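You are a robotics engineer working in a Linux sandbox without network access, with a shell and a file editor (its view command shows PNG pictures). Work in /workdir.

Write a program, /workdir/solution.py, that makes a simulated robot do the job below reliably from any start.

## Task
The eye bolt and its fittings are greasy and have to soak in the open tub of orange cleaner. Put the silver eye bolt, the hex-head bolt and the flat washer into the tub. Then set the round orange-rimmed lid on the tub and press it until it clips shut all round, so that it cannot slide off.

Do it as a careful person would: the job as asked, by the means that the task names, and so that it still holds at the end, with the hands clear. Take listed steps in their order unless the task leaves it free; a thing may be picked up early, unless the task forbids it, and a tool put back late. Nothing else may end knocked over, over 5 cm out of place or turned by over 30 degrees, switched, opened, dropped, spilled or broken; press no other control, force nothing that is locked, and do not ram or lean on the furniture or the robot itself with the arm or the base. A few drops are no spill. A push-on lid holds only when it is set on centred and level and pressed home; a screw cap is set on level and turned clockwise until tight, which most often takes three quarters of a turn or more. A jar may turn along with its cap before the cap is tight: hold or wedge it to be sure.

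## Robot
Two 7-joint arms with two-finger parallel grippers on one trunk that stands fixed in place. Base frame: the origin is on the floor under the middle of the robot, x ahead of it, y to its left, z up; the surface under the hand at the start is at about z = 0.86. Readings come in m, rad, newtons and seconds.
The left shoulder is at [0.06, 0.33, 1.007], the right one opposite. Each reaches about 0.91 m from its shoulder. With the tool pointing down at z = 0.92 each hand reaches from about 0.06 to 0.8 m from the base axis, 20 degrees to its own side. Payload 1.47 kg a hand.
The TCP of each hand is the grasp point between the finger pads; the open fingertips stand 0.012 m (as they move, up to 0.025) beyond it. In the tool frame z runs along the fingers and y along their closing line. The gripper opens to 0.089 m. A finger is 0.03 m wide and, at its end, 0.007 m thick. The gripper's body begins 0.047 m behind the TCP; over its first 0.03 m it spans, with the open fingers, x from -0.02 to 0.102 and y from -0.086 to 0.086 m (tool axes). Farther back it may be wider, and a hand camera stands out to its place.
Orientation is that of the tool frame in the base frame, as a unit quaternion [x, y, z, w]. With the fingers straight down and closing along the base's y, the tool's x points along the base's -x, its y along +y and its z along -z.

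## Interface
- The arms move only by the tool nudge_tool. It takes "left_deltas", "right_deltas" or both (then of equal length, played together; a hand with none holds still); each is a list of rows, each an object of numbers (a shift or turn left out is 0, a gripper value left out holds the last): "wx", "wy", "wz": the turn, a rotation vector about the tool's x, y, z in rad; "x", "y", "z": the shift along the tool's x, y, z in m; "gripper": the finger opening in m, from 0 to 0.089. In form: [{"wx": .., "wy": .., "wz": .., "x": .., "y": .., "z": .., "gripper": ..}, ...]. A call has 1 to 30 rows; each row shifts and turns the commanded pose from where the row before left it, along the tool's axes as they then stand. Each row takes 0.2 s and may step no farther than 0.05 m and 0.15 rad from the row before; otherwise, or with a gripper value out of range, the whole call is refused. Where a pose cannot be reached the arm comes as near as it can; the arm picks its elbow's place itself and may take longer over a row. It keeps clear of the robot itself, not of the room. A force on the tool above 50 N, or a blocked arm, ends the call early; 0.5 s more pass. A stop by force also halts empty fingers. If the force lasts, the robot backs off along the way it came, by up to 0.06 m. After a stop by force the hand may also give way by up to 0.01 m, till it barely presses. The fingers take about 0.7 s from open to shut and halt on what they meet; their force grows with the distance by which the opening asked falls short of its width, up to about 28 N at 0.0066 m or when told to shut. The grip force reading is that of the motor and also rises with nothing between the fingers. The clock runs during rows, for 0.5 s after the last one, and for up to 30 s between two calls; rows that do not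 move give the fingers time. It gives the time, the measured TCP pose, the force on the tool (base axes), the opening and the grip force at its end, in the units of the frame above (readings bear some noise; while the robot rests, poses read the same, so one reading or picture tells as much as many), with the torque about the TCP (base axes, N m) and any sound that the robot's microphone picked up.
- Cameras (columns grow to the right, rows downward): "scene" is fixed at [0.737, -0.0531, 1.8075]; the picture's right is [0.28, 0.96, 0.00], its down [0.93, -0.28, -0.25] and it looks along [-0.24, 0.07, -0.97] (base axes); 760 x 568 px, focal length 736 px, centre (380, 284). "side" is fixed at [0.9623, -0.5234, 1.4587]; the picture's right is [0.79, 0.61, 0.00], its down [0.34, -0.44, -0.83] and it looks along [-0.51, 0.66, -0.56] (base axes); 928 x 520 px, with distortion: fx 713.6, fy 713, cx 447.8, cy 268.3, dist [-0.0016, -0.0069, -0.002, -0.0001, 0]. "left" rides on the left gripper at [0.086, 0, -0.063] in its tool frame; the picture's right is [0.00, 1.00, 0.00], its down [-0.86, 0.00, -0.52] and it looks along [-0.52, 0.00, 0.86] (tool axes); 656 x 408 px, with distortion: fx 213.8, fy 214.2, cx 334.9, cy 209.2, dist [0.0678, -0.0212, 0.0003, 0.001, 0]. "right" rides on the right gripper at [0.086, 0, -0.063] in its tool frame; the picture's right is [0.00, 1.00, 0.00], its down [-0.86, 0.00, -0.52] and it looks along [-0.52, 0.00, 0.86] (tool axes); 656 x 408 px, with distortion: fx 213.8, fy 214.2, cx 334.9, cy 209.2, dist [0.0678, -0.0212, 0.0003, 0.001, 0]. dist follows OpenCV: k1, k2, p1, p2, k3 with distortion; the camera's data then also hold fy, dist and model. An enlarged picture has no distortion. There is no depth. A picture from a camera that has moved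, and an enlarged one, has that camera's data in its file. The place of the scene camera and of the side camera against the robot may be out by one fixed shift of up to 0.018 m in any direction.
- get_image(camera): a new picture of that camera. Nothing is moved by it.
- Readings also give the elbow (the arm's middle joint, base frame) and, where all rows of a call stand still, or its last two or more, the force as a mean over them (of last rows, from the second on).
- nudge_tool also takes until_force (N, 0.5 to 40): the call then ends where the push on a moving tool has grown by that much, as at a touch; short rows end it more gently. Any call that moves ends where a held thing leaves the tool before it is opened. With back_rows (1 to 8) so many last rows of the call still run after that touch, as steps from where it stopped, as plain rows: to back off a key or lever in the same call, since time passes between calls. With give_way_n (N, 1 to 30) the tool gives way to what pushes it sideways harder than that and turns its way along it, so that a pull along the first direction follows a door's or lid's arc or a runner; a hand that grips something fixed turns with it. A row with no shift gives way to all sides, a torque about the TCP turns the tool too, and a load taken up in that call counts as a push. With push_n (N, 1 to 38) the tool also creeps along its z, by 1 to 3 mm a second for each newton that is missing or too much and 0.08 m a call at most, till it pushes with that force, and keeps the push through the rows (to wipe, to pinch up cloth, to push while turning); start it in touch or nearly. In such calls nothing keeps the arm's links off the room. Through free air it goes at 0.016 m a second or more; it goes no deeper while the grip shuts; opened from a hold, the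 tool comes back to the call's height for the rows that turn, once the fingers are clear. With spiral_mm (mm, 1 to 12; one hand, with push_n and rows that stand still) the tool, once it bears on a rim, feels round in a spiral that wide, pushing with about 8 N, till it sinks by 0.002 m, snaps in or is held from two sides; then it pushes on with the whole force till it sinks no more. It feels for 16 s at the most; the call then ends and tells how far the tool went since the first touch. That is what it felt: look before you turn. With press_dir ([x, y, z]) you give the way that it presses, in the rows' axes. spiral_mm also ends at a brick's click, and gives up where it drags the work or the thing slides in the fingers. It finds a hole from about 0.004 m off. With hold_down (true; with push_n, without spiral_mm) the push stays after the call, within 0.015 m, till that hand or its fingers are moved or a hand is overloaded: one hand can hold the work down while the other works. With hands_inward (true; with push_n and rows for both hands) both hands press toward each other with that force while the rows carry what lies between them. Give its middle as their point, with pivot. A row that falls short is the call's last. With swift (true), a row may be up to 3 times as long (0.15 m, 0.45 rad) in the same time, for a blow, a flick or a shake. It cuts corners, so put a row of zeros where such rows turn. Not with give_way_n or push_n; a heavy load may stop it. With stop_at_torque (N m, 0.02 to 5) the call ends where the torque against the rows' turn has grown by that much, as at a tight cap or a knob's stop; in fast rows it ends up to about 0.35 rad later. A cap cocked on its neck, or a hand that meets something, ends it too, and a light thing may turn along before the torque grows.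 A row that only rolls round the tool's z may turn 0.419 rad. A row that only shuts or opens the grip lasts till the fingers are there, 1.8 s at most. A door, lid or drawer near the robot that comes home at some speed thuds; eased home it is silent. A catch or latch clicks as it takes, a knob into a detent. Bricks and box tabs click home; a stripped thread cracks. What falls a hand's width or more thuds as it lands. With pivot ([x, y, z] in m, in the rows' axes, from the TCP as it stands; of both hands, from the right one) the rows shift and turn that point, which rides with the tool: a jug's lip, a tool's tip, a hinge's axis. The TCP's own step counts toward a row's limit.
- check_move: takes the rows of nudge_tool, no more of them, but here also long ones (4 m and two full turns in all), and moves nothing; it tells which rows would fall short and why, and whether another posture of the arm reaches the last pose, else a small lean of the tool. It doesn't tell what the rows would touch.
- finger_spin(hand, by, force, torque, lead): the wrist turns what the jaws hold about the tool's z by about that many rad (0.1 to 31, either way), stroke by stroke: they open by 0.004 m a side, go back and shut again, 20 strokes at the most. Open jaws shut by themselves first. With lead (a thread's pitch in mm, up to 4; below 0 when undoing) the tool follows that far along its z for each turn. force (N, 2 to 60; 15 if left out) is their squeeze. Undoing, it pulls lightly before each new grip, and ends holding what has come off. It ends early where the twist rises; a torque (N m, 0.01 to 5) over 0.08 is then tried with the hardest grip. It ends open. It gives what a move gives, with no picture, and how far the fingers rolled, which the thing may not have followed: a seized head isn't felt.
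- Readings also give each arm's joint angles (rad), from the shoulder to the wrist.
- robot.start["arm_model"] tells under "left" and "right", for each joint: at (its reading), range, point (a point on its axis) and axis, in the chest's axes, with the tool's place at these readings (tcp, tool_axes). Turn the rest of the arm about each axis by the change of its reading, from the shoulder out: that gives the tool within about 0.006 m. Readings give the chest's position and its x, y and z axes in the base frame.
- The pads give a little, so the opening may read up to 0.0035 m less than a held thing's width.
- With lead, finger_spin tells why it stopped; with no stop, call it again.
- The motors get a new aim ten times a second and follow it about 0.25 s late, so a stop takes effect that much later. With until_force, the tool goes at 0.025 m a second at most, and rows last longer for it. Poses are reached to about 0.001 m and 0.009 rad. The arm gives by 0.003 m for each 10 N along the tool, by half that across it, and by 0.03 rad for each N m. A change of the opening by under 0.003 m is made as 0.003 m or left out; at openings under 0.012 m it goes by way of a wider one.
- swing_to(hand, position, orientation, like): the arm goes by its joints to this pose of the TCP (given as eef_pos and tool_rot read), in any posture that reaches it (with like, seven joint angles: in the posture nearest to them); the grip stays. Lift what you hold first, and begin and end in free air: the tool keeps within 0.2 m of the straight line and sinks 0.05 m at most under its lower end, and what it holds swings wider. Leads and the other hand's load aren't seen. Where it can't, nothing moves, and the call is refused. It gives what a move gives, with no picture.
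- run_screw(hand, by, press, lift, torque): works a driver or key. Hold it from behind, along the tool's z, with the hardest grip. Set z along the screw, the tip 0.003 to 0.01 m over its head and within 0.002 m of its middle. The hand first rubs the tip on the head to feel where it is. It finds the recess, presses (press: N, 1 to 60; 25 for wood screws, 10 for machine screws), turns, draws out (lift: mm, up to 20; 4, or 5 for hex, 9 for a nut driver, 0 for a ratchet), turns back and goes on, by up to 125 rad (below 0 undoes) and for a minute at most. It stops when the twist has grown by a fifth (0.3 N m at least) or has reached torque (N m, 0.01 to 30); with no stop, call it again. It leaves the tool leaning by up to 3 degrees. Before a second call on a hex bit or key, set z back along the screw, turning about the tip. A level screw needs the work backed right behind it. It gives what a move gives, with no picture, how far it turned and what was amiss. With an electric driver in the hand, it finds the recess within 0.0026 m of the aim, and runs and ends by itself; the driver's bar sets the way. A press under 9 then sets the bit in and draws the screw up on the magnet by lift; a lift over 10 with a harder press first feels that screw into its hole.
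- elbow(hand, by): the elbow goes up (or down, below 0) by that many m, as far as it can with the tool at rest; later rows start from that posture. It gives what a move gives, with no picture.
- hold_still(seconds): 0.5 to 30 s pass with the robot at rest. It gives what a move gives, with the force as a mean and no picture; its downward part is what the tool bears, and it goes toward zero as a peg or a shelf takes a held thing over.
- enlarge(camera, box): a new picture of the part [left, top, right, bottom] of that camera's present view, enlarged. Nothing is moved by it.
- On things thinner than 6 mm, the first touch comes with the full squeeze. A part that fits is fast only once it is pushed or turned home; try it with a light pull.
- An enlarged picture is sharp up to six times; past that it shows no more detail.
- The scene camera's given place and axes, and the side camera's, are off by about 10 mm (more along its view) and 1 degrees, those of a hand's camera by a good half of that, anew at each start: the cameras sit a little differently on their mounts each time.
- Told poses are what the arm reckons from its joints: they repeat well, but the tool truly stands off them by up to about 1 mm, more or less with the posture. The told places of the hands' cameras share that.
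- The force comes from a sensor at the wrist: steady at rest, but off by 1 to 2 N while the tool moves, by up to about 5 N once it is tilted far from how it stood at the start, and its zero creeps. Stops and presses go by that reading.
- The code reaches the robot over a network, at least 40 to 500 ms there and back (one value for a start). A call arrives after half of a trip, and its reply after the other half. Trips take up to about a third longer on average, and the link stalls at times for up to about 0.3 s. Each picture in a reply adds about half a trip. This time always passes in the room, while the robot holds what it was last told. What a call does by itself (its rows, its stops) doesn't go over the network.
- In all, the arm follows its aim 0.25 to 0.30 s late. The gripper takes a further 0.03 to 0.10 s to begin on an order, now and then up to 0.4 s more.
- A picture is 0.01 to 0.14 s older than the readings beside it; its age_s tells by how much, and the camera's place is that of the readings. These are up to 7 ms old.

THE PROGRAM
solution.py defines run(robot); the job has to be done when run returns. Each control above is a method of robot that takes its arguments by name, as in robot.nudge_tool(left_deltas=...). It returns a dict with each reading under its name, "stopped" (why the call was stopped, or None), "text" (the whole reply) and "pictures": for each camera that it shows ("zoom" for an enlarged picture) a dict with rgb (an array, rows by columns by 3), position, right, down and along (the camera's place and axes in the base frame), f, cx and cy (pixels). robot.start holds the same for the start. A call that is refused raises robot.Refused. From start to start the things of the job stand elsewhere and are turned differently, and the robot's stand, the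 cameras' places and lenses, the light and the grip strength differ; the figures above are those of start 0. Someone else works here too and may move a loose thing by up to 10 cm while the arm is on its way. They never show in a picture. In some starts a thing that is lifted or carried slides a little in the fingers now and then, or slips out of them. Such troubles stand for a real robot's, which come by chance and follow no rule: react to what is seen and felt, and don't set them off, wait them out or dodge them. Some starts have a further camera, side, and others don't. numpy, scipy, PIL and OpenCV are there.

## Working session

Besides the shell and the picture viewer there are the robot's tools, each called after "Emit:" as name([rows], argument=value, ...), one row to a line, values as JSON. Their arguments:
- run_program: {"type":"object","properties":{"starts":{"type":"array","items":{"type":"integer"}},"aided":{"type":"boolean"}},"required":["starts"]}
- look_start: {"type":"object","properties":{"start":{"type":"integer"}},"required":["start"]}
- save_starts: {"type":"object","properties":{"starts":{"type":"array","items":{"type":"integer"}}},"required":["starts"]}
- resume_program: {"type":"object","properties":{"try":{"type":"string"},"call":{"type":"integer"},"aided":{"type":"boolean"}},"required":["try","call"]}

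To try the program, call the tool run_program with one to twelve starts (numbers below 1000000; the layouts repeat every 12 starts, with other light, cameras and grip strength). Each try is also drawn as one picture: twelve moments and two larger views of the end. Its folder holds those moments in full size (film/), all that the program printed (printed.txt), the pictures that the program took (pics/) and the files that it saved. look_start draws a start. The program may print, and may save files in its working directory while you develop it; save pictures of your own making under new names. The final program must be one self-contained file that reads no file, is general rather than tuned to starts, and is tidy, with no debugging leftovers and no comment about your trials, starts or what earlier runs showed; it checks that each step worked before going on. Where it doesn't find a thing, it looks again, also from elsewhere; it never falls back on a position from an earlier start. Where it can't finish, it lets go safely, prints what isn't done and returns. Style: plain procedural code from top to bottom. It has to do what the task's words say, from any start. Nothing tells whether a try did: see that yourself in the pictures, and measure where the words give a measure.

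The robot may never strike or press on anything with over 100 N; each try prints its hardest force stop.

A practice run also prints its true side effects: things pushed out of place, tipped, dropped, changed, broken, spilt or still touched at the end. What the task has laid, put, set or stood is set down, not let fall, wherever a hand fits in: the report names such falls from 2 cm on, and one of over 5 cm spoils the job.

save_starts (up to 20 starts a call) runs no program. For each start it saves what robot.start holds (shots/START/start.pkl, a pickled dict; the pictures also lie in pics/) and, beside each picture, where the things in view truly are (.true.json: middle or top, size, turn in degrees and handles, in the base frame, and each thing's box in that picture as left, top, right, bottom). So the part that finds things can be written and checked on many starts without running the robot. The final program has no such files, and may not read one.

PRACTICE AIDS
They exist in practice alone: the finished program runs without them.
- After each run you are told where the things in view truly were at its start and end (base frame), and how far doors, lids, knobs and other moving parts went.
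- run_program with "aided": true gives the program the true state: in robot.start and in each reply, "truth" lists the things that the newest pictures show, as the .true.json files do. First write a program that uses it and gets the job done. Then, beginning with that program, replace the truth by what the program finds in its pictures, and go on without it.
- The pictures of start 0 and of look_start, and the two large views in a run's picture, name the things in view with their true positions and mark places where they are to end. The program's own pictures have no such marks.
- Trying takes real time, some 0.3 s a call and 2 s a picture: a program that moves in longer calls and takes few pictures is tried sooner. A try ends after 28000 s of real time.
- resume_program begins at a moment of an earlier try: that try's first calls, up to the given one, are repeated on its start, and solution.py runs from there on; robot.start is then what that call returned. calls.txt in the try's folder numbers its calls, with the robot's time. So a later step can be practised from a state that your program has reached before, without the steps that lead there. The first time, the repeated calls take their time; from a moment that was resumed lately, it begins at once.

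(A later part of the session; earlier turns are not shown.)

```bash
cd /workdir && for s in 3064 3067; do grep enlarge runs/080_start$s/calls.txt | tail -n 1; done; sed -n 1,480p dev/final_v4.py
```

```text
209 433.3 s enlarge
216 521.6 s enlarge
"""Put the eye bolt, the hex-head bolt and the washer into the tub and clip the lid on.

Things are found by their outlines, first in the fixed cameras and then from close by with the
hand cameras. The lid is wider than a gripper opens, so it is carried between both hands.
Lengths are in m, angles in rad, places in the base frame.
"""
from functools import lru_cache
from itertools import product
from types import SimpleNamespace

import cv2
import numpy as np
from scipy import fft
from scipy.ndimage import gaussian_filter1d, map_coordinates
from scipy.optimize import least_squares
from scipy.spatial import cKDTree
from scipy.spatial.transform import Rotation

HANDS = ("left", "right")
SHOULDER = {"left": np.array([0.06, 0.33, 1.007]), "right": np.array([0.06, -0.33, 1.007])}
CAMERA_PLACE = np.array([0.086, 0.0, -0.063])       # of a hand camera, in the tool frame
CAMERA_AXIS = np.array([-0.517, 0.0, 0.856])
OPEN, VIEW_OPENING = 0.089, 0.06
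GUARD = 4.0                                         # N at which a move near the things is ended
MOST_ROLL = 2.55                                    # of the wrist, from the camera facing away from the shoulder
NOWHERE = -1000.0                                   # pixel coordinate of what a camera cannot show
UP = np.array([0.0, 0.0, 1.0])

BENCH = 0.86
TUB_RADIUS, RIM_RADIUS, FOOT_RADIUS, TUB_HEIGHT = 0.055, 0.0543, 0.047, 0.089
LID_RADIUS, LABEL_RADIUS, LABEL_HEIGHT = 0.059, 0.042, 0.0075
RIM = BENCH + TUB_HEIGHT
THREAD_PITCH = 0.0015
CIRCLE = {"lid": LABEL_RADIUS, "tub": RIM_RADIUS}
TRAVEL = RIM + 0.07                                 # TCP height at which a hand clears all on the bench

# Outlines from above, about each thing's middle, with the head or the eye toward +x.
# circles: (x, radius); bars: (x from, x to, half width); height: of the outline over the bench;
# size: half the length; far, close: the least match that is worth a close look, and that counts in one.
THINGS = {
    "eye bolt": dict(circles=[(0.0265, 0.016), (0.0265, 0.008)], bars=[(-0.0425, 0.012, 0.004)],
                     height=0.004, size=0.043, far=0.8, close=1.0),
    "bolt": dict(circles=[], bars=[(-0.029, 0.022, 0.005), (0.022, 0.029, 0.0095)],
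                 height=0.007, size=0.03, far=0.8, close=1.15),
    "washer": dict(circles=[(0.0, 0.012), (0.0, 0.0064)], bars=[], height=0.002, size=0.012, far=0.9, close=1.4),
    "lid": dict(circles=[(0.0, LID_RADIUS), (0.0, LABEL_RADIUS)], bars=[], height=LABEL_HEIGHT, size=0.059, far=0.6),
    "tub": dict(circles=[(0.0, TUB_RADIUS)], bars=[], height=TUB_HEIGHT, size=0.055, far=0.5),
}

# at: where along its x a part is pinched; width: its width there; opening: that of the fingers round it;
# gap: how far over the bench the edge of a leaning finger may be there.
PARTS = {
    "eye bolt": dict(at=-0.011, width=0.008, opening=0.03, gap=0.002),
    "bolt": dict(at=-0.005, width=0.01, opening=0.032, gap=0.003),
    "washer": dict(at=0.0, width=0.024, opening=0.04, gap=0.0007),
}

# The lid is squeezed between the two fingers of one hand (the fork) and one fingertip of the other (the thumb).
FORK_OPENING, THUMB_OPENING = 0.055, 0.04
SQUEEZE = 7.0
SEAT_HEIGHT = 0.004                                 # of the label over the rim when the lid sits on the tub

# Distance, wrist roll, and the side to which the camera is aimed past the lid (0: straight at it).
CALIBRATION_VIEWS = ((0.24, 1.4, 0), (0.28, 0.4, 2.0), (0.24, 0, 0), (0.34, 0, 0), (0.28, -0.4, -2.0), (0.24, -1.4, 0))


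class GiveUp(Exception):
    """The job cannot be carried on."""


# ---------------------------------------------------------------- geometry

def wrap(angle):
    return (angle + np.pi) % (2 * np.pi) - np.pi


def heading(angle):
    """Level unit vector, or vectors, at this angle."""
    return np.stack([np.cos(angle), np.sin(angle), np.zeros_like(angle, dtype=float)], -1)


def turn(vector):
    return Rotation.from_rotvec(vector).as_matrix()


def turn_between(axes, goal_axes):
    return Rotation.from_matrix(goal_axes @ axes.T).as_rotvec()


def level_distance(a, b):
    return np.linalg.norm((np.asarray(a) - b)[..., :2], axis=-1)


def at_height(place, z):
    return np.array([place[0], place[1], z])


# ---------------------------------------------------------------- pictures

def project(picture, points):
    """Pixels of points; far outside the picture for points that it cannot show."""
    d = points - picture["position"]
    depth = np.maximum(d @ picture["along"], 1e-4)
    x, y = d @ picture["right"] / depth, d @ picture["down"] / depth
    r2 = x * x + y * y
    k1, k2, p1, p2, k3 = picture.get("dist", np.zeros(5))
    gain = 1 + k1 * r2 + k2 * r2 ** 2 + k3 * r2 ** 3
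    u = picture["cx"] + picture["f"] * (x * gain + 2 * p1 * x * y + p2 * (r2 + 2 * x * x))
    v = picture["cy"] + picture.get("fy", picture["f"]) * (y * gain + p1 * (r2 + 2 * y * y) + 2 * p2 * x * y)
    return np.where((r2 < 3.5)[..., None], np.stack([u, v], -1), NOWHERE)


def shown(picture, pixels):
    """Which pixels lie in the picture and are not hidden by the hand's own fingers."""
    rows, columns = picture["rgb"].shape[:2]
    u, v = pixels[..., 0], pixels[..., 1]
    inside = (u > 2) & (u < columns - 3) & (v > 2) & (v < rows - 3)
    if "hidden" in picture:
        inside &= picture["hidden"][v.clip(0, rows - 1).astype(int), u.clip(0, columns - 1).astype(int)] == 0
    return inside


def sample(plane, pixels):
    return map_coordinates(plane.astype(float), pixels[..., ::-1].transpose(2, 0, 1) - 0.5, order=1)


def top_view(picture, centre, half, step):
    """The level plane through centre as seen from above: x along columns, y along rows."""
    ticks = np.arange(-half, half + step / 2, step)
    grid = centre + np.stack([*np.meshgrid(ticks, ticks), np.zeros((len(ticks),) * 2)], -1)
    pixels = project(picture, grid).astype(np.float32)
    shrink = picture["f"] * step / np.linalg.norm(centre - picture["position"])
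    rgb = cv2.GaussianBlur(picture["rgb"].astype(np.float32), (0, 0), max(0.4 * shrink, 0.3))
    view = cv2.remap(rgb, pixels - 0.5, None, cv2.INTER_CUBIC, borderMode=cv2.BORDER_REPLICATE)
    return view.clip(0, 255), shown(picture, pixels), grid


def features(view, valid, step):
    """Per pixel: edge direction (doubled angle, two channels), unlikeness to the bench, orangeness, gleam."""
    log = np.log(cv2.GaussianBlur(view, (0, 0), 0.8) + 12)
    slope = cv2.Sobel(log, cv2.CV_32F, 1, 0) + 1j * cv2.Sobel(log, cv2.CV_32F, 0, 1)
    power = (np.abs(slope) ** 2).mean(-1)
    floor = 10 * np.percentile(power[valid], 35) + 0.003
    edge = (slope ** 2).mean(-1) / (power + floor)
    grey = log.mean(-1)
    grey[~valid] = np.median(grey[valid])
    brighter = grey - (cv2.medianBlur((grey * 45).astype(np.uint8), int(0.05 / step) | 1) + 0.5) / 45
    speck = np.ones((int(0.003 / step) | 1,) * 2)
    unlike = cv2.morphologyEx(((np.abs(brighter) - 0.06) / 0.12).clip(0, 1), cv2.MORPH_CLOSE, speck)
    gleam = cv2.dilate(((brighter - 0.08) / 0.15).clip(0, 1), speck)
    warmth = log[..., 0] - log[..., 2]
    warmth -= np.percentile(warmth[valid], 25)
    orange = ((warmth - 0.3) / 0.3).clip(0, 1)
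    return (np.stack([edge.real, edge.imag, unlike, orange, gleam]) * valid).astype(np.float32)


def body_mask(name, x, y):
    """Which points lie within the thing's outer outline."""
    mask = np.zeros(x.shape, bool)
    for cx, radius in THINGS[name]["circles"]:
        mask |= np.hypot(x - cx, y) <= radius
    for start, end, half in THINGS[name]["bars"]:
        mask |= (x >= start) & (x <= end) & (np.abs(y) <= half)
    return mask


def outline(name):
    """Points a millimetre apart along the thing's edges, and the edges' normals as angles."""
    edges = []
    for cx, radius in THINGS[name]["circles"]:
        edges += [(cx + radius * np.cos(a), radius * np.sin(a), a) for a in np.arange(0, 2 * np.pi, 0.001 / radius)]
    for start, end, half in THINGS[name]["bars"]:
        edges += [(x, y, np.pi / 2) for x in np.arange(start + 0.0005, end, 0.001) for y in (-half, half)]
        edges += [(x, y, 0.0) for x in (start, end) for y in np.arange(-half + 0.0005, half, 0.001)]
    x, y, normal = np.array(edges).T
    dx, dy = 0.0006 * np.cos(normal), 0.0006 * np.sin(normal)
    buried = body_mask(name, x + dx, y + dy) & body_mask(name, x - dx, y - dy) & (normal == 0)
    return x[~buried], y[~buried], normal[~buried]


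@lru_cache(maxsize=None)
def template(name, angle, step):
    """Kernels for the features: what belongs to the thing counts for it, clutter round about it against it."""
    x, y, normal = outline(name)
    half = int((np.hypot(x, y).max() + 0.014) / step)
    c, s = np.cos(angle), np.sin(angle)
    columns, rows = (np.rint(v / step).astype(int) + half for v in (c * x - s * y, s * x + c * y))
    kernels = np.zeros((5, 2 * half + 1, 2 * half + 1), np.float32)
    np.add.at(kernels[0], (rows, columns), np.cos(2 * (normal + angle)) / len(x))
    np.add.at(kernels[1], (rows, columns), np.sin(2 * (normal + angle)) / len(x))
    gy, gx = np.mgrid[-half:half + 1, -half:half + 1] * step
    along, across, radius = c * gx + s * gy, c * gy - s * gx, np.hypot(gx, gy)
    if name == "lid":
        regions = [(3, (radius > 0.046) & (radius < 0.057), 0.5), (3, radius < 0.036, -0.8), (3, radius > 0.063, -0.3)]
    elif name == "tub":
        regions = [(3, radius < 0.025, 0.5), (3, radius > 0.06, -0.5)]
    else:
        body = body_mask(name, along, across)
        away = cv2.distanceTransform((~body).astype(np.uint8), cv2.DIST_L2, 3) * step
        ring = (away > 0.003) & (away < 0.011)
        regions = [(2, body, 0.5), (2, ring, -0.7), (3, away < 0.004, -1.0), (4, body, 0.5), (4, ring, -0.5)]
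        if THINGS[name]["bars"]:
            regions.append((2, (away > 0.005) & (away < 0.014) & (np.abs(across) < 0.005), -0.4))
        if THINGS[name]["circles"]:
            regions.append((4, np.hypot(along - THINGS[name]["circles"][0][0], across) < 0.0035, -0.4))
    for channel, region, weight in regions:
        kernels[channel] += weight * region / region.sum()
    return kernels


def match(picture, name, near, half, step, base=BENCH):
    """The likeliest places of a thing within half of near, best first, as (score, place, angle)."""
    centre = at_height(near, base + THINGS[name]["height"])
    view, valid, grid = top_view(picture, centre, half + 0.07, step)
    if valid.mean() < 0.02:
        return []
    size = (fft.next_fast_len(len(view) + 8, real=True),) * 2
    spectra = fft.rfft2(features(view, valid, step), size)
    best, best_angle = np.full(valid.shape, -1.0), np.zeros(valid.shape)
    for angle in np.radians(np.arange(0, 180, 6)) if THINGS[name]["bars"] else [0.0]:
        kernels = template(name, angle, step)
        middle, kernels = kernels.shape[1] // 2, fft.rfft2(kernels, size)
        for flip, weights, roll in ((0, kernels.conj(), middle), (np.pi, kernels, -middle)):
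            score = np.roll(fft.irfft2((spectra * weights).sum(0), size), roll, (0, 1))[:len(view), :len(view)]
            best_angle[score > best] = angle + flip
            best = np.maximum(best, score)
    best[level_distance(grid, centre) > half] = -1
    found = []
    for _ in range(4):
        peak = np.unravel_index(best.argmax(), best.shape)
        found.append((float(best[peak]), grid[peak], best_angle[peak]))
        best[level_distance(grid, grid[peak]) < 0.035] = -1
    return found


def thread_score(picture, place, angle):
    """What the ripple of its thread adds to the bolt's match. Straight edges have none, and print is coarser."""
    x, y = np.meshgrid(np.arange(-0.024, 0.018, 0.0002), np.linspace(-0.003, 0.003, 13))
    pixels = project(picture, place + x[..., None] * heading(angle) + y[..., None] * heading(angle + np.pi / 2))
    log, window = np.log(sample(picture["rgb"].mean(-1), pixels) + 12), np.hanning(x.shape[1])
    spectrum = fft.rfft((log - log.mean(1, keepdims=True)) * window * 2 / window.sum(), 1000)
    depth, waves = np.sqrt((np.abs(spectrum) ** 2).mean(0)), fft.rfftfreq(1000, 0.0002) * THREAD_PITCH
    ripple = depth[np.abs(waves - 1) < 0.09].max() - depth[np.abs(waves - 0.65) < 0.2].max()
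    return np.clip(9 * ripple - 0.15, -0.3, 0.3)


def trace(picture, name, centre, tilt=np.zeros(3), span=0.004):
    """Sight lines to the edge of the lid's label, or to the tub's rim, near the guessed circle."""
    spokes = heading(np.linspace(0, 2 * np.pi, 120, endpoint=False)) @ turn(tilt).T
    offsets = np.arange(-span - 0.004, span + 0.004, 0.0001)
    points = centre + spokes[:, None] * (CIRCLE[name] + offsets)[:, None]
    pixels = project(picture, points)
    blue = sample(picture["rgb"][..., 2], pixels)
    blue /= np.median(blue.max(1)) + 10
    allowed = np.abs(offsets) < span
    if name == "lid":
        broad = np.where(allowed, -gaussian_filter1d(blue, 15, order=1), -1)
        allowed = allowed & (np.abs(offsets - offsets[broad.argmax(1), None]) < 0.0012)
        response, least = -gaussian_filter1d(blue, 4, order=1), 0.01
    else:
        smooth = gaussian_filter1d(blue, 3)
        response, least = smooth - np.maximum(np.roll(smooth, 12, 1), np.roll(smooth, -12, 1)), 0.025
    spoke, peak = np.arange(len(spokes)), np.where(allowed, response, -1).argmax(1)
    before, top, after = (response[spoke, peak + k] for k in (-1, 0, 1))
    in_view = shown(picture, pixels)[:, np.abs(offsets) < span + 0.001].all(1)
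    good = in_view & (top > np.maximum(least, np.maximum(before, after)))
    between = 0.00005 * (after - before)[good] / (2 * top - before - after)[good]
    return points[spoke, peak][good] + between[:, None] * spokes[good] - picture["position"]


def circle_misfit(origin, sights, name, centre, tilt=np.zeros(3)):
    """How far each sight line passes from the circle, scaled to where the line was traced."""
    normal = turn(tilt) @ UP
    lengths = (centre - origin) @ normal / (sights @ normal)
    return (np.linalg.norm(origin + sights * lengths[:, None] - centre, axis=1) - CIRCLE[name]) / lengths


def fit_circle(picture, name, guess):
    """Centre and tilt of the label, or of the rim (taken as level), near guess; None if it isn't there."""
    values = np.r_[guess, np.zeros(3)]

    def misfit(loose):
        trial = np.r_[loose, values[len(loose):]]
        return 1000 * circle_misfit(picture["position"], sights, name, trial[:3], trial[3:])

    rounds = {"lid": ((0.006, 3), (0.004, 3), (0.003, 5), (0.002, 5)), "tub": ((0.006, 3), (0.003, 3), (0.002, 3))}
    for span, free in rounds[name]:
        sights = trace(picture, name, values[:3], values[3:], span)
        if len(sights) < 40:
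            return None
        fit = least_squares(misfit, values[:free], loss="cauchy", f_scale=100 * span, x_scale=[1, 1, 1, 20, 20][:free])
        values[:free] = fit.x
    return (values[:3], values[3:]) if (np.abs(fit.fun) < 0.4).sum() >= max(40, 0.7 * len(sights)) else None


# ---------------------------------------------------------------- the hands and their moves

def tool_axes(yaw, lean=(0.0, 0.0)):
    """Tool frame with its x (the camera's side) at yaw and the fingers leaning toward lean."""
    c, s = np.cos(yaw), np.sin(yaw)
    return turn([lean[1], -lean[0], 0]) @ np.array([[c, s, 0], [s, -c, 0], [0, 0, -1.0]])


def yaw_and_lean(axes):
    lean = axes[:2, 2] / np.sinc(np.arccos(np.clip(-axes[2, 2], -1, 1)) / np.pi)
    x = turn([-lean[1], lean[0], 0]) @ axes[:, 0]
    return np.arctan2(x[1], x[0]), lean


def bearing(hand, place):
    d = place - SHOULDER[hand]
    return np.arctan2(d[..., 1], d[..., 0])


def wrist_roll(hand, place, axes):
    return wrap(yaw_and_lean(axes)[0] - bearing(hand, place))


def spare_reach(hand, place, axes):
    """How much farther the arm could stretch at this pose; below 0 where it is out of reach."""
    d = place - 0.2465 * axes[..., 2] - SHOULDER[hand]
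    along = (d * axes[..., 2]).sum(-1)
    return 0.64 - np.hypot(np.sqrt(np.maximum((d * d).sum(-1) - along ** 2, 0)) - 0.076, along)


def tip_length(width):
    """How far the fingertips stand beyond the TCP at this opening."""
    return np.sqrt(0.055 ** 2 - (width / 2 - 0.009) ** 2) - 0.0298


def hull_points(sections, spacing=0.006):
    """Points on a solid given by rectangular sections (z, x from, x to, y from, y to)."""
    points = []
    for a, b in zip(np.array(sections), np.array(sections[1:])):
        for z, x0, x1, y0, y1 in np.linspace(a, b, int(np.abs(b - a).max() / spacing) + 2):
            xs, ys = (np.linspace(p, q, int(abs(q - p) / spacing) + 2) for p, q in ((x0, x1), (y0, y1)))
            points += [(x, y, z) for x in xs for y in ys if x in (x0, x1) or y in (y0, y1)]
    return np.array(points)


def hand_pieces(width):
    """Points on the two fingers, their knuckles, the body and the camera, in the tool frame."""
    tip, y = tip_length(width), width / 2
    pad = hull_points([(tip - back, -0.0155, 0.0155, y, y + 0.0065) for back in (0, 0.04)])
    links = [(tip - back, -0.008, 0.008, y + inner, y + outer) for back, inner, outer in (
        (0.009, 0.006, 0.0135), (0.034, 0.002, 0.0165), (0.046, 0.0, 0.018), (0.058, 0.0, 0.035),
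        (0.061, 0.0, 0.052), (0.072, 0.0, 0.052))]
    finger, knuckle = np.vstack([pad, hull_points(links[:3])]), hull_points(links[1:])
    body = hull_points([(-0.047, -0.025, 0.025, -0.052, 0.052), (-0.08, -0.037, 0.037, -0.052, 0.052),
                        (-0.085, -0.06, 0.045, -0.052, 0.052), (-0.13, -0.06, 0.05, -0.052, 0.052),
                        (-0.25, -0.05, 0.05, -0.05, 0.05)], 0.012)
    camera = hull_points([(z, 0.072, 0.111, -0.022, 0.022) for z in (-0.06, -0.11)], 0.012)
    return finger, finger * [1, -1, 1], knuckle, knuckle * [1, -1, 1], body, camera


def hand_points(width):
    return np.vstack(hand_pieces(width))


def room_from_tub(points, tub):
    """The least distance of points from the tub, taken as solid."""
    return np.maximum(level_distance(points, tub) - TUB_RADIUS, points[..., 2] - RIM).min(-1)


def pose(bot, hand):
    return np.array(bot.now[hand + "_eef_pos"]), Rotation.from_quat(bot.now[hand + "_tool_rot"]).as_matrix()


def opening(bot, hand):
    return bot.now[hand + "_width"]


def make_row(axes, by, rotation=np.zeros(3)):
    """A row for a shift and a turn that are given in base axes."""
    return dict(zip(("x", "y", "z", "wx", "wy", "wz"), map(float, [*axes.T @ by, *axes.T @ rotation])))


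def slipped(bot):
    return "left the tool" in str(bot.now["stopped"])


def play(bot, rows, **options):
    """Play the rows of one hand or both; False if something ended them early."""
    for first in range(0, len(next(iter(rows.values()))), 30):
        deltas = {hand + "_deltas": own[first:first + 30] for hand, own in rows.items()}
        bot.now = bot.robot.nudge_tool(**deltas, **options)
        bot.heard_snap |= "snap" in str(bot.now.get("heard"))
        if slipped(bot):
            print("A thing has slipped out of the fingers.")
        if bot.now["stopped"]:
            return False
    return True


def rows_to(bot, goals, step):
    """Rows that take hands straight to their goal poses, turning each wrist the way that it can go."""
    ways = {}
    for hand, (place, axes) in goals.items():
        start, start_axes = pose(bot, hand)
        (yaw, lean), (_, goal_lean) = yaw_and_lean(start_axes), yaw_and_lean(axes)
        joint = bot.now[hand + "_joint angles"][6] * (1 if hand == "left" else -1)
        roll = joint + wrap(wrist_roll(hand, start, start_axes) - joint)
        twist = wrist_roll(hand, place, axes) - roll + bearing(hand, place) - bearing(hand, start)
        ways[hand] = np.r_[start, yaw, lean], np.r_[place - start, twist, goal_lean - lean]
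    count = 1 + int(max(max(np.linalg.norm(way[:3]) / step, (abs(way[3]) + np.linalg.norm(way[4:])) / 0.14)
                        for _, way in ways.values()))
    rows = {}
    for hand, (start, way) in ways.items():
        frames = [tool_axes(at[3], at[4:]) for at in np.linspace(start, start + way, count + 1)]
        rows[hand] = [make_row(a, way[:3] / count, turn_between(a, b)) for a, b in zip(frames, frames[1:])]
    return rows


def move(bot, goals, step=0.04, within=0.003, **options):
    """Take hands straight to their goal poses; False if one was stopped or did not get there."""
    for _ in range(3):
        if not play(bot, rows_to(bot, goals, step), **options):
            return False
        if all(np.linalg.norm(pose(bot, hand)[0] - place) < within
               and np.linalg.norm(turn_between(pose(bot, hand)[1], axes)) < 0.02
               for hand, (place, axes) in goals.items()):
            return True
    return False


def shift(bot, hand, by, step=0.02, **options):
    """Shift one hand; False if something ended the move early."""
    count = int(np.linalg.norm(by) / step) + 1
    return play(bot, {hand: [make_row(pose(bot, hand)[1], by / count)] * count}, **options)


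def feel_down(bot, hand, depth, force=2.0):
    """Lower the hand gently by depth at most; True if it met something."""
    return not shift(bot, hand, -depth * UP, 0.001, until_force=force)


def grip(bot, hand, width):
    play(bot, {hand: [{"gripper": float(width)}] * 3})


def above(hand, place, axes, height=TRAVEL):
    """This pose raised to at least height, and drawn toward the shoulder as far as reach demands."""
    place = at_height(place, max(place[2], height))
    while spare_reach(hand, place, axes) < 0 and level_distance(place, SHOULDER[hand]) > 0.2:
        place = place - 0.003 * heading(bearing(hand, place))
    return place, axes


def rise(bot, hands, height=TRAVEL):
    goals = {hand: above(hand, *pose(bot, hand), height) for hand in hands if pose(bot, hand)[0][2] < height - 0.01}
    return not goals or move(bot, goals, 0.02, 0.008)


def open_hands(bot):
    rise(bot, HANDS)
    for hand in HANDS:
        if opening(bot, hand) < OPEN - 0.005:
            grip(bot, hand, OPEN)


def swing(bot, hand, place, axes):
    """Take a hand to high above this pose by its joints, into a posture that is far from their ends."""
    place, axes = above(hand, place, axes, TRAVEL + 0.07)
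    side = 1 if hand == "left" else -1
    like = [-side * bearing(hand, place), 0.4, 0, 1.4, 0, 1.3, side * wrist_roll(hand, place, axes)]
    if not rise(bot, [hand], TRAVEL + 0.07):
        return False
    try:
        bot.now = bot.robot.swing_to(hand=hand, position=place.tolist(), like=[float(v) for v in like],
                                     orientation=Rotation.from_matrix(axes).as_quat().tolist())
    except bot.robot.Refused:
        return False
    return not bot.now["stopped"]


def travel(bot, goals):
    """Take hands over everything on the bench to above their goals, and any other hand out of the way."""
    idle = {hand: rest_pose(hand) for hand in HANDS
            if hand not in goals and np.linalg.norm(pose(bot, hand)[0] - rest_pose(hand)[0]) > 0.03}
    if not rise(bot, HANDS):
```

```bash
cd /workdir && sed -n 481,940p dev/final_v4.py
```

```text
        return False
    for stage, within in ((idle, 0.02), ({hand: above(hand, *goal) for hand, goal in goals.items()}, 0.003)):
        if stage and not move(bot, stage, within=within):
            if slipped(bot):
                return False
            if not (all(swing(bot, hand, *goal) for hand, goal in stage.items()) and move(bot, stage, within=within)):
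                return False
    return True


def rest_pose(hand):
    side = 1 if hand == "left" else -1
    return np.array([0.25, 0.58 * side, 1.15]), tool_axes(0.9 * side)


def nearer_hand(place):
    return min(HANDS, key=lambda hand: level_distance(place, SHOULDER[hand]))


def view_pose(hand, place, distance, roll=0.0):
    """A pose from which the hand's camera looks at place from about this far."""
    outward = bearing(hand, place)
    least = np.clip(1.8 * (level_distance(place, SHOULDER[hand]) - 0.3), 0, 0.5) * np.cos(roll) ** 2
    for lean in np.arange(least, 1.1, 0.04):
        axes = tool_axes(outward + roll, lean * heading(outward))
        tcp = place - axes @ (distance * CAMERA_AXIS + CAMERA_PLACE)
        tcp[2] = max(tcp[2], TRAVEL)
        if spare_reach(hand, tcp, axes) > 0.005:
            break
    return above(hand, tcp, axes)


# ---------------------------------------------------------------- looking

def hand_picture(bot, hand, centre=None, half=None, covers=()):
    """A picture of the hand's camera, enlarged to half round centre if these are given.

    Its camera data are corrected by the calibration. What the hands hide, and any further
    sets of points in covers, is marked as hidden.
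    """
    place, axes = pose(bot, hand)
    if centre is None:
        picture = bot.robot.get_image(camera=hand)["pictures"][hand]
    else:
        first, (first_place, first_axes) = bot.first[hand]
        border = centre + half * heading(np.arange(16) * np.pi / 8)
        pixels = project(first, (border - place) @ axes @ first_axes.T + first_place)
        size = first["rgb"].shape[1::-1]
        low, high = pixels.min(0).clip(0, np.subtract(size, 24)), pixels.max(0).clip(24, size)
        box = [int(v) for v in (*low, *np.maximum(high, low + 24))]
        picture = bot.robot.enlarge(camera=hand, box=box)["pictures"]["zoom"]
    mount = bot.mount.get(hand, np.zeros(6))
    rotation = axes @ turn(mount[3:]) @ axes.T
    picture = {**picture, "position": picture["position"] + axes @ mount[:3],
               **{key: rotation @ picture[key] for key in ("right", "down", "along")}}
    for each in HANDS:
        at, frame = pose(bot, each)
        pieces = hand_pieces(opening(bot, each))[:4 if each == hand else 6]
        covers = [*covers, *(at + piece @ frame.T for piece in pieces)]
    hidden = np.zeros(picture["rgb"].shape[:2], np.uint8)
    for points in covers:
        pixels = project(picture, points)
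        pixels = pixels[pixels[:, 0] != NOWHERE]
        if len(pixels):
            cv2.fillConvexPoly(hidden, cv2.convexHull(pixels.astype(np.int32)), 1)
    picture["hidden"] = cv2.dilate(hidden, np.ones((int(0.03 * picture["f"]) | 1,) * 2, np.uint8))
    return picture


def cylinder(centre, *sections):
    """Points round centre on level circles, each given as (height, radius)."""
    ring = heading(np.arange(36) * np.pi / 18)
    return np.vstack([at_height(centre, z) + radius * ring for z, radius in sections])


def close_look(bot, hand, name, near, base=BENCH, covers=()):
    """The thing's place and angle if an enlarged picture shows it within 0.03 m of near, else None."""
    thing = THINGS[name]
    if name in PARTS:
        covers = [cylinder(bot.places["tub"], (BENCH, FOOT_RADIUS), (RIM, TUB_RADIUS))]
    picture = hand_picture(bot, hand, at_height(near, base + thing["height"]), thing["size"] + 0.03, covers)
    for score, place, angle in match(picture, name, near, 0.03, 0.0007 if name in PARTS else 0.001, base)[:1]:
        if name in PARTS:
            score += thread_score(picture, place, angle) if name == "bolt" else 0
            return SimpleNamespace(place=place, angle=angle) if score > thing["close"] else None
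        circle = fit_circle(picture, name, place)
        if circle and abs(circle[0][2] - place[2]) < 0.025:
            return SimpleNamespace(place=circle[0], angle=0.0, tilt=circle[1], picture=picture)
    return None


def look(bot, hand, name, near, base=BENCH):
    """Look for a thing from where the hand is: first at near, then round about. None if it isn't seen."""
    seen = close_look(bot, hand, name, near, base)
    if not seen:
        for score, place, _ in match(hand_picture(bot, hand), name, near, 0.18, 0.0012, base):
            if not seen and score > THINGS[name]["far"] and level_distance(place, SHOULDER[hand]) > 0.17:
                seen = close_look(bot, hand, name, place, base)
    if seen:
        bot.places[name] = seen.place
        bot.homes.setdefault(name, seen.place)
    return seen


def clear_view(bot, hand, place, distance):
    """The view pose from which the tub hides least of the bench round place."""
    def hidden(view):
        camera = view[0] + view[1] @ CAMERA_PLACE
        sights = np.linspace(cylinder(place, (BENCH, 0.015), (BENCH, 0.04)), camera, 30, axis=1)
        return (room_from_tub(sights, bot.places["tub"]) < 0).sum()

    return min((view_pose(hand, place, distance, roll) for roll in (0, 0.8, -0.8, 1.5, -1.5, 2.1, -2.1)), key=hidden)


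def guesses(bot, name, hands_busy, thorough):
    """Places worth a close look, with the distance to look from: the last known, the fixed cameras' best, a sweep."""
    if name in bot.places:
        yield bot.places[name], 0.24
    if not hands_busy:
        travel(bot, {})
    middle, half = (bot.places["tub"], 0.4) if "tub" in bot.places else (np.array([0.5, 0.0, BENCH]), 0.75)
    for camera in ("scene", "side"):
        if camera in bot.robot.start["pictures"]:
            picture = bot.robot.get_image(camera=camera)["pictures"][camera]
            for score, place, _ in match(picture, name, middle, half, 0.0014 if name in PARTS else 0.002):
                if score > THINGS[name]["far"] + (0 if thorough else 0.25):
                    yield place, 0.24
    if thorough and name in PARTS:
        for place in middle + 0.09 * heading(np.arange(5) * 2 * np.pi / 5):
            yield place, 0.24
    sweep = [np.array([x, y, BENCH]) for x in (0.35, 0.55, 0.75, 0.9) for y in np.arange(-0.6, 0.81, 0.2)]
    for place in sorted(sweep, key=lambda p: level_distance(p, middle)):
        if thorough and level_distance(place, middle) < half:
            yield place, 0.32


def search(bot, name, hand=None, skip=(), thorough=True):
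    """Look about till a hand's camera shows the thing from close by, other than as seen in skip; None if it never does.

    With hand, only that hand is moved.
    """
    for place, distance in guesses(bot, name, hand is not None, thorough):
        viewer = hand or nearer_hand(place)
        if place[0] > 0.15 and level_distance(place, SHOULDER[viewer]) < 0.95:
            place = at_height(place, BENCH + THINGS[name]["height"])
            view = clear_view(bot, viewer, place, distance) if name in PARTS else view_pose(viewer, place, distance)
            seen = travel(bot, {viewer: view}) and look(bot, viewer, name, place)
            if seen and all(level_distance(seen.place, other.place) > 0.025 for other in skip):
                return seen
    return None


def find(bot, name, hand=None):
    seen = search(bot, name, hand)
    if not seen:
        raise GiveUp(f"the {name} was not found")
    return seen


def fit_mount(views):
    """The shift and turn of a hand's camera on its mount that make all views show one and the same level label.

    Each view may be off a little by itself, as the arm's poses are. None if the views don't agree.
    """
    def misfit(values):
        mount, centre, slack = values[:6], values[6:9], values[9:].reshape(-1, 5)
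        edges = [circle_misfit(origin + axes @ mount[:3], sights @ (axes @ turn(mount[3:]) @ axes.T).T,
                               "lid", centre + own[:3], np.r_[own[3:], 0]) / 0.0001
                 for (origin, sights, axes, _), own in zip(views, slack)]
        return np.concatenate([*edges, mount / np.repeat([0.006, 0.012], 3),
                               [(centre[2] - BENCH - LABEL_HEIGHT) / 0.001],
                               (slack / [0.0004, 0.0004, 0.0004, 0.0015, 0.0015]).ravel()])

    guess = np.r_[np.zeros(6), views[0][3], np.zeros(5 * len(views))]
    fit = least_squares(misfit, guess, loss="soft_l1", f_scale=2, x_scale=0.001)
    return fit.x[:6] if np.abs(fit.fun[-5 * len(views):]).max() < 4 else None


def calibrate(bot, hand):
    """Find how the hand's camera truly sits, from several views of the lid's label."""
    for _ in range(3):
        views = []
        for distance, roll, aside in CALIBRATION_VIEWS:
            lid = bot.places["lid"]
            aim = lid + (0.14 * heading(bearing(hand, lid) + roll + aside) if aside else 0)
            seen = travel(bot, {hand: view_pose(hand, aim, distance, roll)}) and look(bot, hand, "lid", lid)
            if seen:
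                sights = trace(seen.picture, "lid", seen.place, seen.tilt, 0.002)
                views.append((seen.picture["position"], sights, pose(bot, hand)[1], seen.place))
        mount = fit_mount(views) if len(views) >= 5 else None
        if mount is not None:
            bot.mount[hand] = mount
            return
        find(bot, "lid")
    raise GiveUp(f"the {hand} camera could not be calibrated")


# ---------------------------------------------------------------- the three parts

def pinch_pose(name, seen, yaw, lean):
    """The pose with the open fingertips on the bench on both sides of the part.

    A leaning finger comes down to the bench with one corner only, so that corner is put by the part.
    """
    axes = tool_axes(yaw, lean * heading(yaw))
    corner = axes @ [-0.0155 if lean >= 0 else 0.0155, 0, tip_length(PARTS[name]["opening"])]
    inset = min(0.0155, PARTS[name]["gap"] / np.tan(abs(lean) + 1e-6) - 0.0015)
    spot = at_height(seen.place, BENCH) + PARTS[name]["at"] * heading(seen.angle)
    return spot - (inset if lean >= 0 else -inset) * heading(yaw) - corner, axes


def held_points(name, seen, yaw, lean):
    """Points on the part in the tool frame, once the shutting fingers have turned it into line with them."""
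    place, axes = pinch_pose(name, seen, yaw, lean)
    x, y, _ = outline(name)
    angle = seen.angle + wrap(2 * (yaw - seen.angle)) / 2
    edge = np.stack([x - PARTS[name]["at"], y, 0 * x], -1)[::3] @ turn(angle * UP).T
    spot = seen.place + PARTS[name]["at"] * heading(seen.angle)
    return (np.vstack([edge + at_height(spot, z) for z in (BENCH, BENCH + 2 * THINGS[name]["height"])]) - place) @ axes


def room_on_way_down(bot, hand, place, axes, points):
    """How near these points of the hand come to the tub as it goes down to this pose."""
    way = np.linspace(place, above(hand, place, axes)[0], 6)
    return room_from_tub(way[:, None] + points @ axes.T, bot.places["tub"]).min()


def plan_pinch(bot, name, seen, tried):
    """The hand, yaw and lean that suit the pinch and the way into the tub, unlike those tried in vain; or None."""
    points, ways = hand_points(PARTS[name]["opening"]), {}
    for hand, skew, lean in product(HANDS, np.radians(np.arange(0, 360, 10)), np.radians(np.arange(-45, 46, 5))):
        yaw, askew = seen.angle + skew, abs(wrap(2 * skew)) / 2 if THINGS[name]["bars"] else 0
        place, axes = pinch_pose(name, seen, yaw, lean)
        roll = abs(wrist_roll(hand, place, axes))
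        if askew > 0.55 or roll > MOST_ROLL or spare_reach(hand, place + 0.01 * UP, axes) < 0.003:
            continue
        cost = abs(lean) + 2 * askew + 0.05 * roll ** 2
        cost += sum(0.5 for other, angle in tried if other == hand and abs(wrap(angle - yaw)) < 0.3)
        kind = (hand, np.cos(skew) > 0, int(lean / 0.17)) if THINGS[name]["bars"] else hand
        least = ways.get(kind, [np.inf])[0]
        if cost < least:
            room = room_on_way_down(bot, hand, place, axes, points)
            cost += 30 * max(0.015 - room, 0)
            if room > 0.003 and cost < least:
                ways[kind] = cost, hand, yaw, lean
    best, least = None, np.inf
    for cost, hand, yaw, lean in sorted(ways.values()):
        way_in = cost < least and plan_drop(bot, hand, name, held_points(name, seen, yaw, lean))
        if way_in and cost + 60 * max(way_in.height - RIM + 0.048, 0) < least:
            best, least = (hand, yaw, lean), cost + 60 * max(way_in.height - RIM + 0.048, 0)
    return best


def holds(bot, hand, name):
    """Whether the fingers, told to shut narrower than the part, stand at its width.

    Fingers that a stop has halted may stand there with nothing between them, so slack ones are first shut again.
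    """
    width = PARTS[name]["width"]
    if bot.now[hand + "_finger_force"] < 2 and abs(opening(bot, hand) - width) < 0.004:
        grip(bot, hand, max(width - 0.008, 0))
    return abs(opening(bot, hand) - width) < 0.004


def high_pose(hand, name, place, axes):
    """The pose for carrying a part, straight over this one, and leaning more if reach demands it.

    It is so high that the part clears the tub even if it has swung down between the fingers.
    """
    height, (yaw, lean) = max(TRAVEL, RIM + 0.02 + 2 * THINGS[name]["size"]), yaw_and_lean(axes)
    for more in np.arange(0, 0.7, 0.02):
        leaning = tool_axes(yaw, lean + more * heading(bearing(hand, place))[:2])
        high = at_height(place + tip_length(0) * (axes - leaning)[:, 2], height)
        if spare_reach(hand, high, leaning) > 0.003:
            break
    return high, leaning


def lift_part(bot, hand, name):
    """Take the held part straight up to where it is carried; False if it is then no longer held."""
    place, axes = high_pose(hand, name, *pose(bot, hand))
    if pose(bot, hand)[0][2] < place[2] - 0.005:
        move(bot, {hand: (place, axes)}, 0.02, 0.005)
    return holds(bot, hand, name)


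def carry_part(bot, hand, name, place, axes):
    """Take the held part to high over this pose; False if it did not get there."""
    return (lift_part(bot, hand, name) and travel(bot, {hand: high_pose(hand, name, place, axes)})
            and holds(bot, hand, name))


def hover_over(bot, hand, place, axes):
    """Bring the hand to a little above this pose; False if it did not get there."""
    way = above(hand, place, axes)[0] - place
    return (travel(bot, {hand: (place, axes)})
            and move(bot, {hand: (place + way * 0.055 / way[2], axes)}, 0.01, until_force=GUARD))


def pinch(bot, hand, name, place, axes):
    """Go down from above this pose till the fingertips bear lightly on the bench, pinch the part and lift it."""
    part = PARTS[name]
    grip(bot, hand, part["opening"])
    if not (shift(bot, hand, place + 0.025 * UP - pose(bot, hand)[0], 0.01, until_force=GUARD)
            and move(bot, {hand: (place + 0.02 * UP, axes)}, 0.01, 0.0015)
            and feel_down(bot, hand, 0.028) and pose(bot, hand)[0][2] - place[2] < 0.003):
        return False
    shift(bot, hand, at_height(place - pose(bot, hand)[0], -0.004))
    widths = np.linspace(part["opening"], part["width"] - 0.008, 6).clip(0)
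    play(bot, {hand: [{"gripper": float(width)} for width in (*widths, widths[-1], widths[-1], widths[-1])]})
    if holds(bot, hand, name) and shift(bot, hand, 0.016 * UP, 0.003) and lift_part(bot, hand, name):
        return True
    grip(bot, hand, part["opening"])
    return False


def set_down(bot, hand, name, place, axes):
    """Lay the held part on the bench at the pose where it was pinched."""
    if carry_part(bot, hand, name, place, axes):
        move(bot, {hand: (place + 0.015 * UP, axes)}, 0.005, until_force=GUARD)
    feel_down(bot, hand, pose(bot, hand)[0][2] - place[2] + 0.005)
    grip(bot, hand, PARTS[name]["opening"])


def fingertip_pose(spot, yaw, lean):
    """The pose with the lowest edge of the shut fingers on spot."""
    axes = tool_axes(yaw, lean * heading(yaw))
    return spot - axes @ [-0.0155 * np.sign(lean), 0, tip_length(0)], axes


def press_pose(hand, spot):
    """The pose, leaning as little as reach allows, with the shut fingers' lowest edge on spot."""
    outward = bearing(hand, spot)
    for lean in np.radians(np.arange(0, 50, 5)):
        place, axes = fingertip_pose(spot, outward, lean)
        if spare_reach(hand, place + 0.012 * UP, axes) > 0.005:
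            break
    return place, axes


def slide(bot, hand, place, axes, by):
    """Put the shut fingertips lightly on what lies under this pose and draw it along."""
    grip(bot, hand, 0.0)
    if (hover_over(bot, hand, place, axes) and move(bot, {hand: (place + 0.025 * UP, axes)}, 0.01, until_force=GUARD)
            and feel_down(bot, hand, 0.04)):
        shift(bot, hand, np.zeros(3), push_n=4.0, press_dir=(axes.T @ -UP).tolist())
        shift(bot, hand, by, 0.002, push_n=4.0, press_dir=(axes.T @ -UP).tolist())
        shift(bot, hand, 0.02 * UP, 0.005)
    open_hands(bot)


def drag(bot, name, seen):
    """Draw a thing toward where it was first seen, with a fingertip on it; False if no hand can get at it."""
    tub, circles = bot.places["tub"], THINGS[name]["circles"]
    spot = seen.place + 0.004 * UP + (circles[0][0] * heading(seen.angle) if circles else 0)
    ways = 0.05 * heading(np.radians(np.arange(0, 360, 15)))
    ends = seen.place + ways
    stretch = np.minimum(*(level_distance(ends, SHOULDER[hand]) for hand in HANDS)).clip(0.68)
    clearance = level_distance(spot + ways, tub).clip(0, 0.13)
    by = ways[np.argmin(level_distance(ends, bot.homes[name]) + stretch - 1.5 * clearance)]
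    points, plans = hand_points(0.0), []
    for hand, yaw, lean in product(HANDS, np.radians(np.arange(0, 360, 15)), np.radians(np.arange(-45, 46, 15))):
        place, axes = fingertip_pose(spot, yaw, lean)
        roll = abs(wrist_roll(hand, place, axes))
        if roll < MOST_ROLL and spare_reach(hand, np.array([place + 0.02 * UP, place + by]), axes).min() > 0.003:
            room = min(room_on_way_down(bot, hand, end, axes, points) for end in (place, place + by))
            if room > 0.003:
                plans.append((abs(lean) + 0.05 * roll ** 2 + 30 * max(0.015 - room, 0), hand, yaw, lean))
    if plans:
        _, hand, yaw, lean = min(plans)
        slide(bot, hand, *fingertip_pose(spot, yaw, lean), by)
        bot.places[name] = seen.place + by
    return bool(plans)


def pull_tub(bot, by):
    """Take the tub by its wall and slide it over the bench; False if it is then not seen to have followed."""
    tub = find(bot, "tub").place
    hand = nearer_hand(tub)
    aside = heading(bearing(hand, tub) + (np.pi / 2 if hand == "left" else -np.pi / 2))
    wall = tub + (RIM_RADIUS - 0.002) * aside - 0.015 * UP
    axes = press_pose(hand, max(tub, tub + by, key=lambda end: level_distance(end, SHOULDER[hand])))[1]
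    goal = {hand: (wall - tip_length(0) * axes[:, 2], axes)}
    grip(bot, hand, 0.03)
    if travel(bot, goal) and move(bot, goal, 0.005, until_force=GUARD):
        grip(bot, hand, 0.0)
        shift(bot, hand, by, 0.003, until_force=2 * GUARD)
        grip(bot, hand, 0.03)
        bot.places["tub"] = tub + pose(bot, hand)[0] - goal[hand][0]
    open_hands(bot)
    moved = at_height(find(bot, "tub").place - tub, 0)
    bot.tub_pulled += moved
    return np.linalg.norm(moved) > np.linalg.norm(by) / 2


def make_room(bot, name, seen):
    """Drag a part that cannot be pinched where it lies, or else pull the tub off it; False if neither can be done."""
    away = at_height(bot.places["tub"] - seen.place, 0)
    gap = np.linalg.norm(away)
    return drag(bot, name, seen) or (gap < 0.135 and pull_tub(bot, 0.038 * away / gap))


def plan_drop(bot, hand, name, held):
    """The pose that brings the part deepest into the tub, beside what is in it; None if there is none.

    entry is the TCP's height with all just clear of the rim, height that of the part when it is let go.
    """
    tub, outward = bot.places["tub"], bearing(hand, bot.places["tub"])
    points = hand_points(PARTS[name]["width"] + 0.006)
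    points = np.vstack([held, points[points[:, 2] > -0.1]])
    ticks = np.arange(-0.032, 0.033, 0.004)
    offsets = np.array([(x, y, 0) for x in ticks for y in ticks if np.hypot(x, y) < 0.033])
    best, least = None, np.inf
    for roll, lean in product(np.radians(np.arange(-90, 91, 15)), np.radians(np.arange(0, 56, 5))):
        axes = tool_axes(outward + roll, lean * heading(outward))
        middle = axes @ held.mean(0)
        solid = points @ axes.T
        tcp = at_height(tub - middle, 0) + offsets
        entry = RIM + 0.014 - solid[:, 2].min()
        reachable = spare_reach(hand, tcp + entry * UP, axes) > 0.003
        if not reachable.any():
            continue
        tcp = tcp[reachable]
        radius = level_distance(tcp[:, None] + solid, tub)
        ground = np.interp(radius, [0.042, 0.0485, 0.0486], [BENCH + 0.005, RIM, RIM + 0.004])
        tcp[:, 2] = (ground - solid[:, 2]).max(1)
        cost = tcp[:, 2] + middle[2] + 0.002 * abs(roll) + 0.01 * lean + 0.05 * level_distance(tcp + middle, tub)
        if len(bot.in_tub):
            gaps = cKDTree(bot.in_tub).query((tcp[:, None] + solid[:len(held) // 2] - tub)[..., :2])[0].min(1)
            cost += 0.012 * (1 - gaps / 0.004).clip(0)
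        if cost.min() < least:
            place, least = tcp[cost.argmin()], cost.min()
            best = SimpleNamespace(place=place, axes=axes, entry=entry, height=place[2] + middle[2])
    return best if best and best.height < RIM - 0.02 else None


def drop(bot, hand, name, held):
    """Lower the held part into the tub and let go of it there.

    Gives "in" if it surely went in, "lost" if it left the hand at the tub in some other way, else "out".
    """
    blocked, at_tub = 0, False
    for _ in range(6):
        tub, way_in = bot.places["tub"], plan_drop(bot, hand, name, held)
        if not way_in or blocked == 2 or not holds(bot, hand, name):
            break
        place, axes, entry = way_in.place, way_in.axes, way_in.entry
        if not (carry_part(bot, hand, name, place, axes)
                and move(bot, {hand: (at_height(place, entry), axes)}, 0.01, 0.0015, until_force=GUARD)):
            continue
        at_tub, seen = True, look(bot, hand, "tub", tub) or search(bot, "tub", hand)
        if not seen or level_distance(pose(bot, hand)[0], place) > 0.003 or level_distance(seen.place, tub) > 0.004:
            continue
        place = place + at_height(seen.place - tub, 0)
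        if move(bot, {hand: (at_height(place, entry), axes)}, 0.01, 0.0015):
            shift(bot, hand, (place[2] - entry) * UP, 0.003, until_force=3.0)
        inside = holds(bot, hand, name) and pose(bot, hand)[0][2] < place[2] + 0.012
        if inside:
            shift(bot, hand, 0.0005 * UP)
            grip(bot, hand, PARTS[name]["width"] + 0.006)
```

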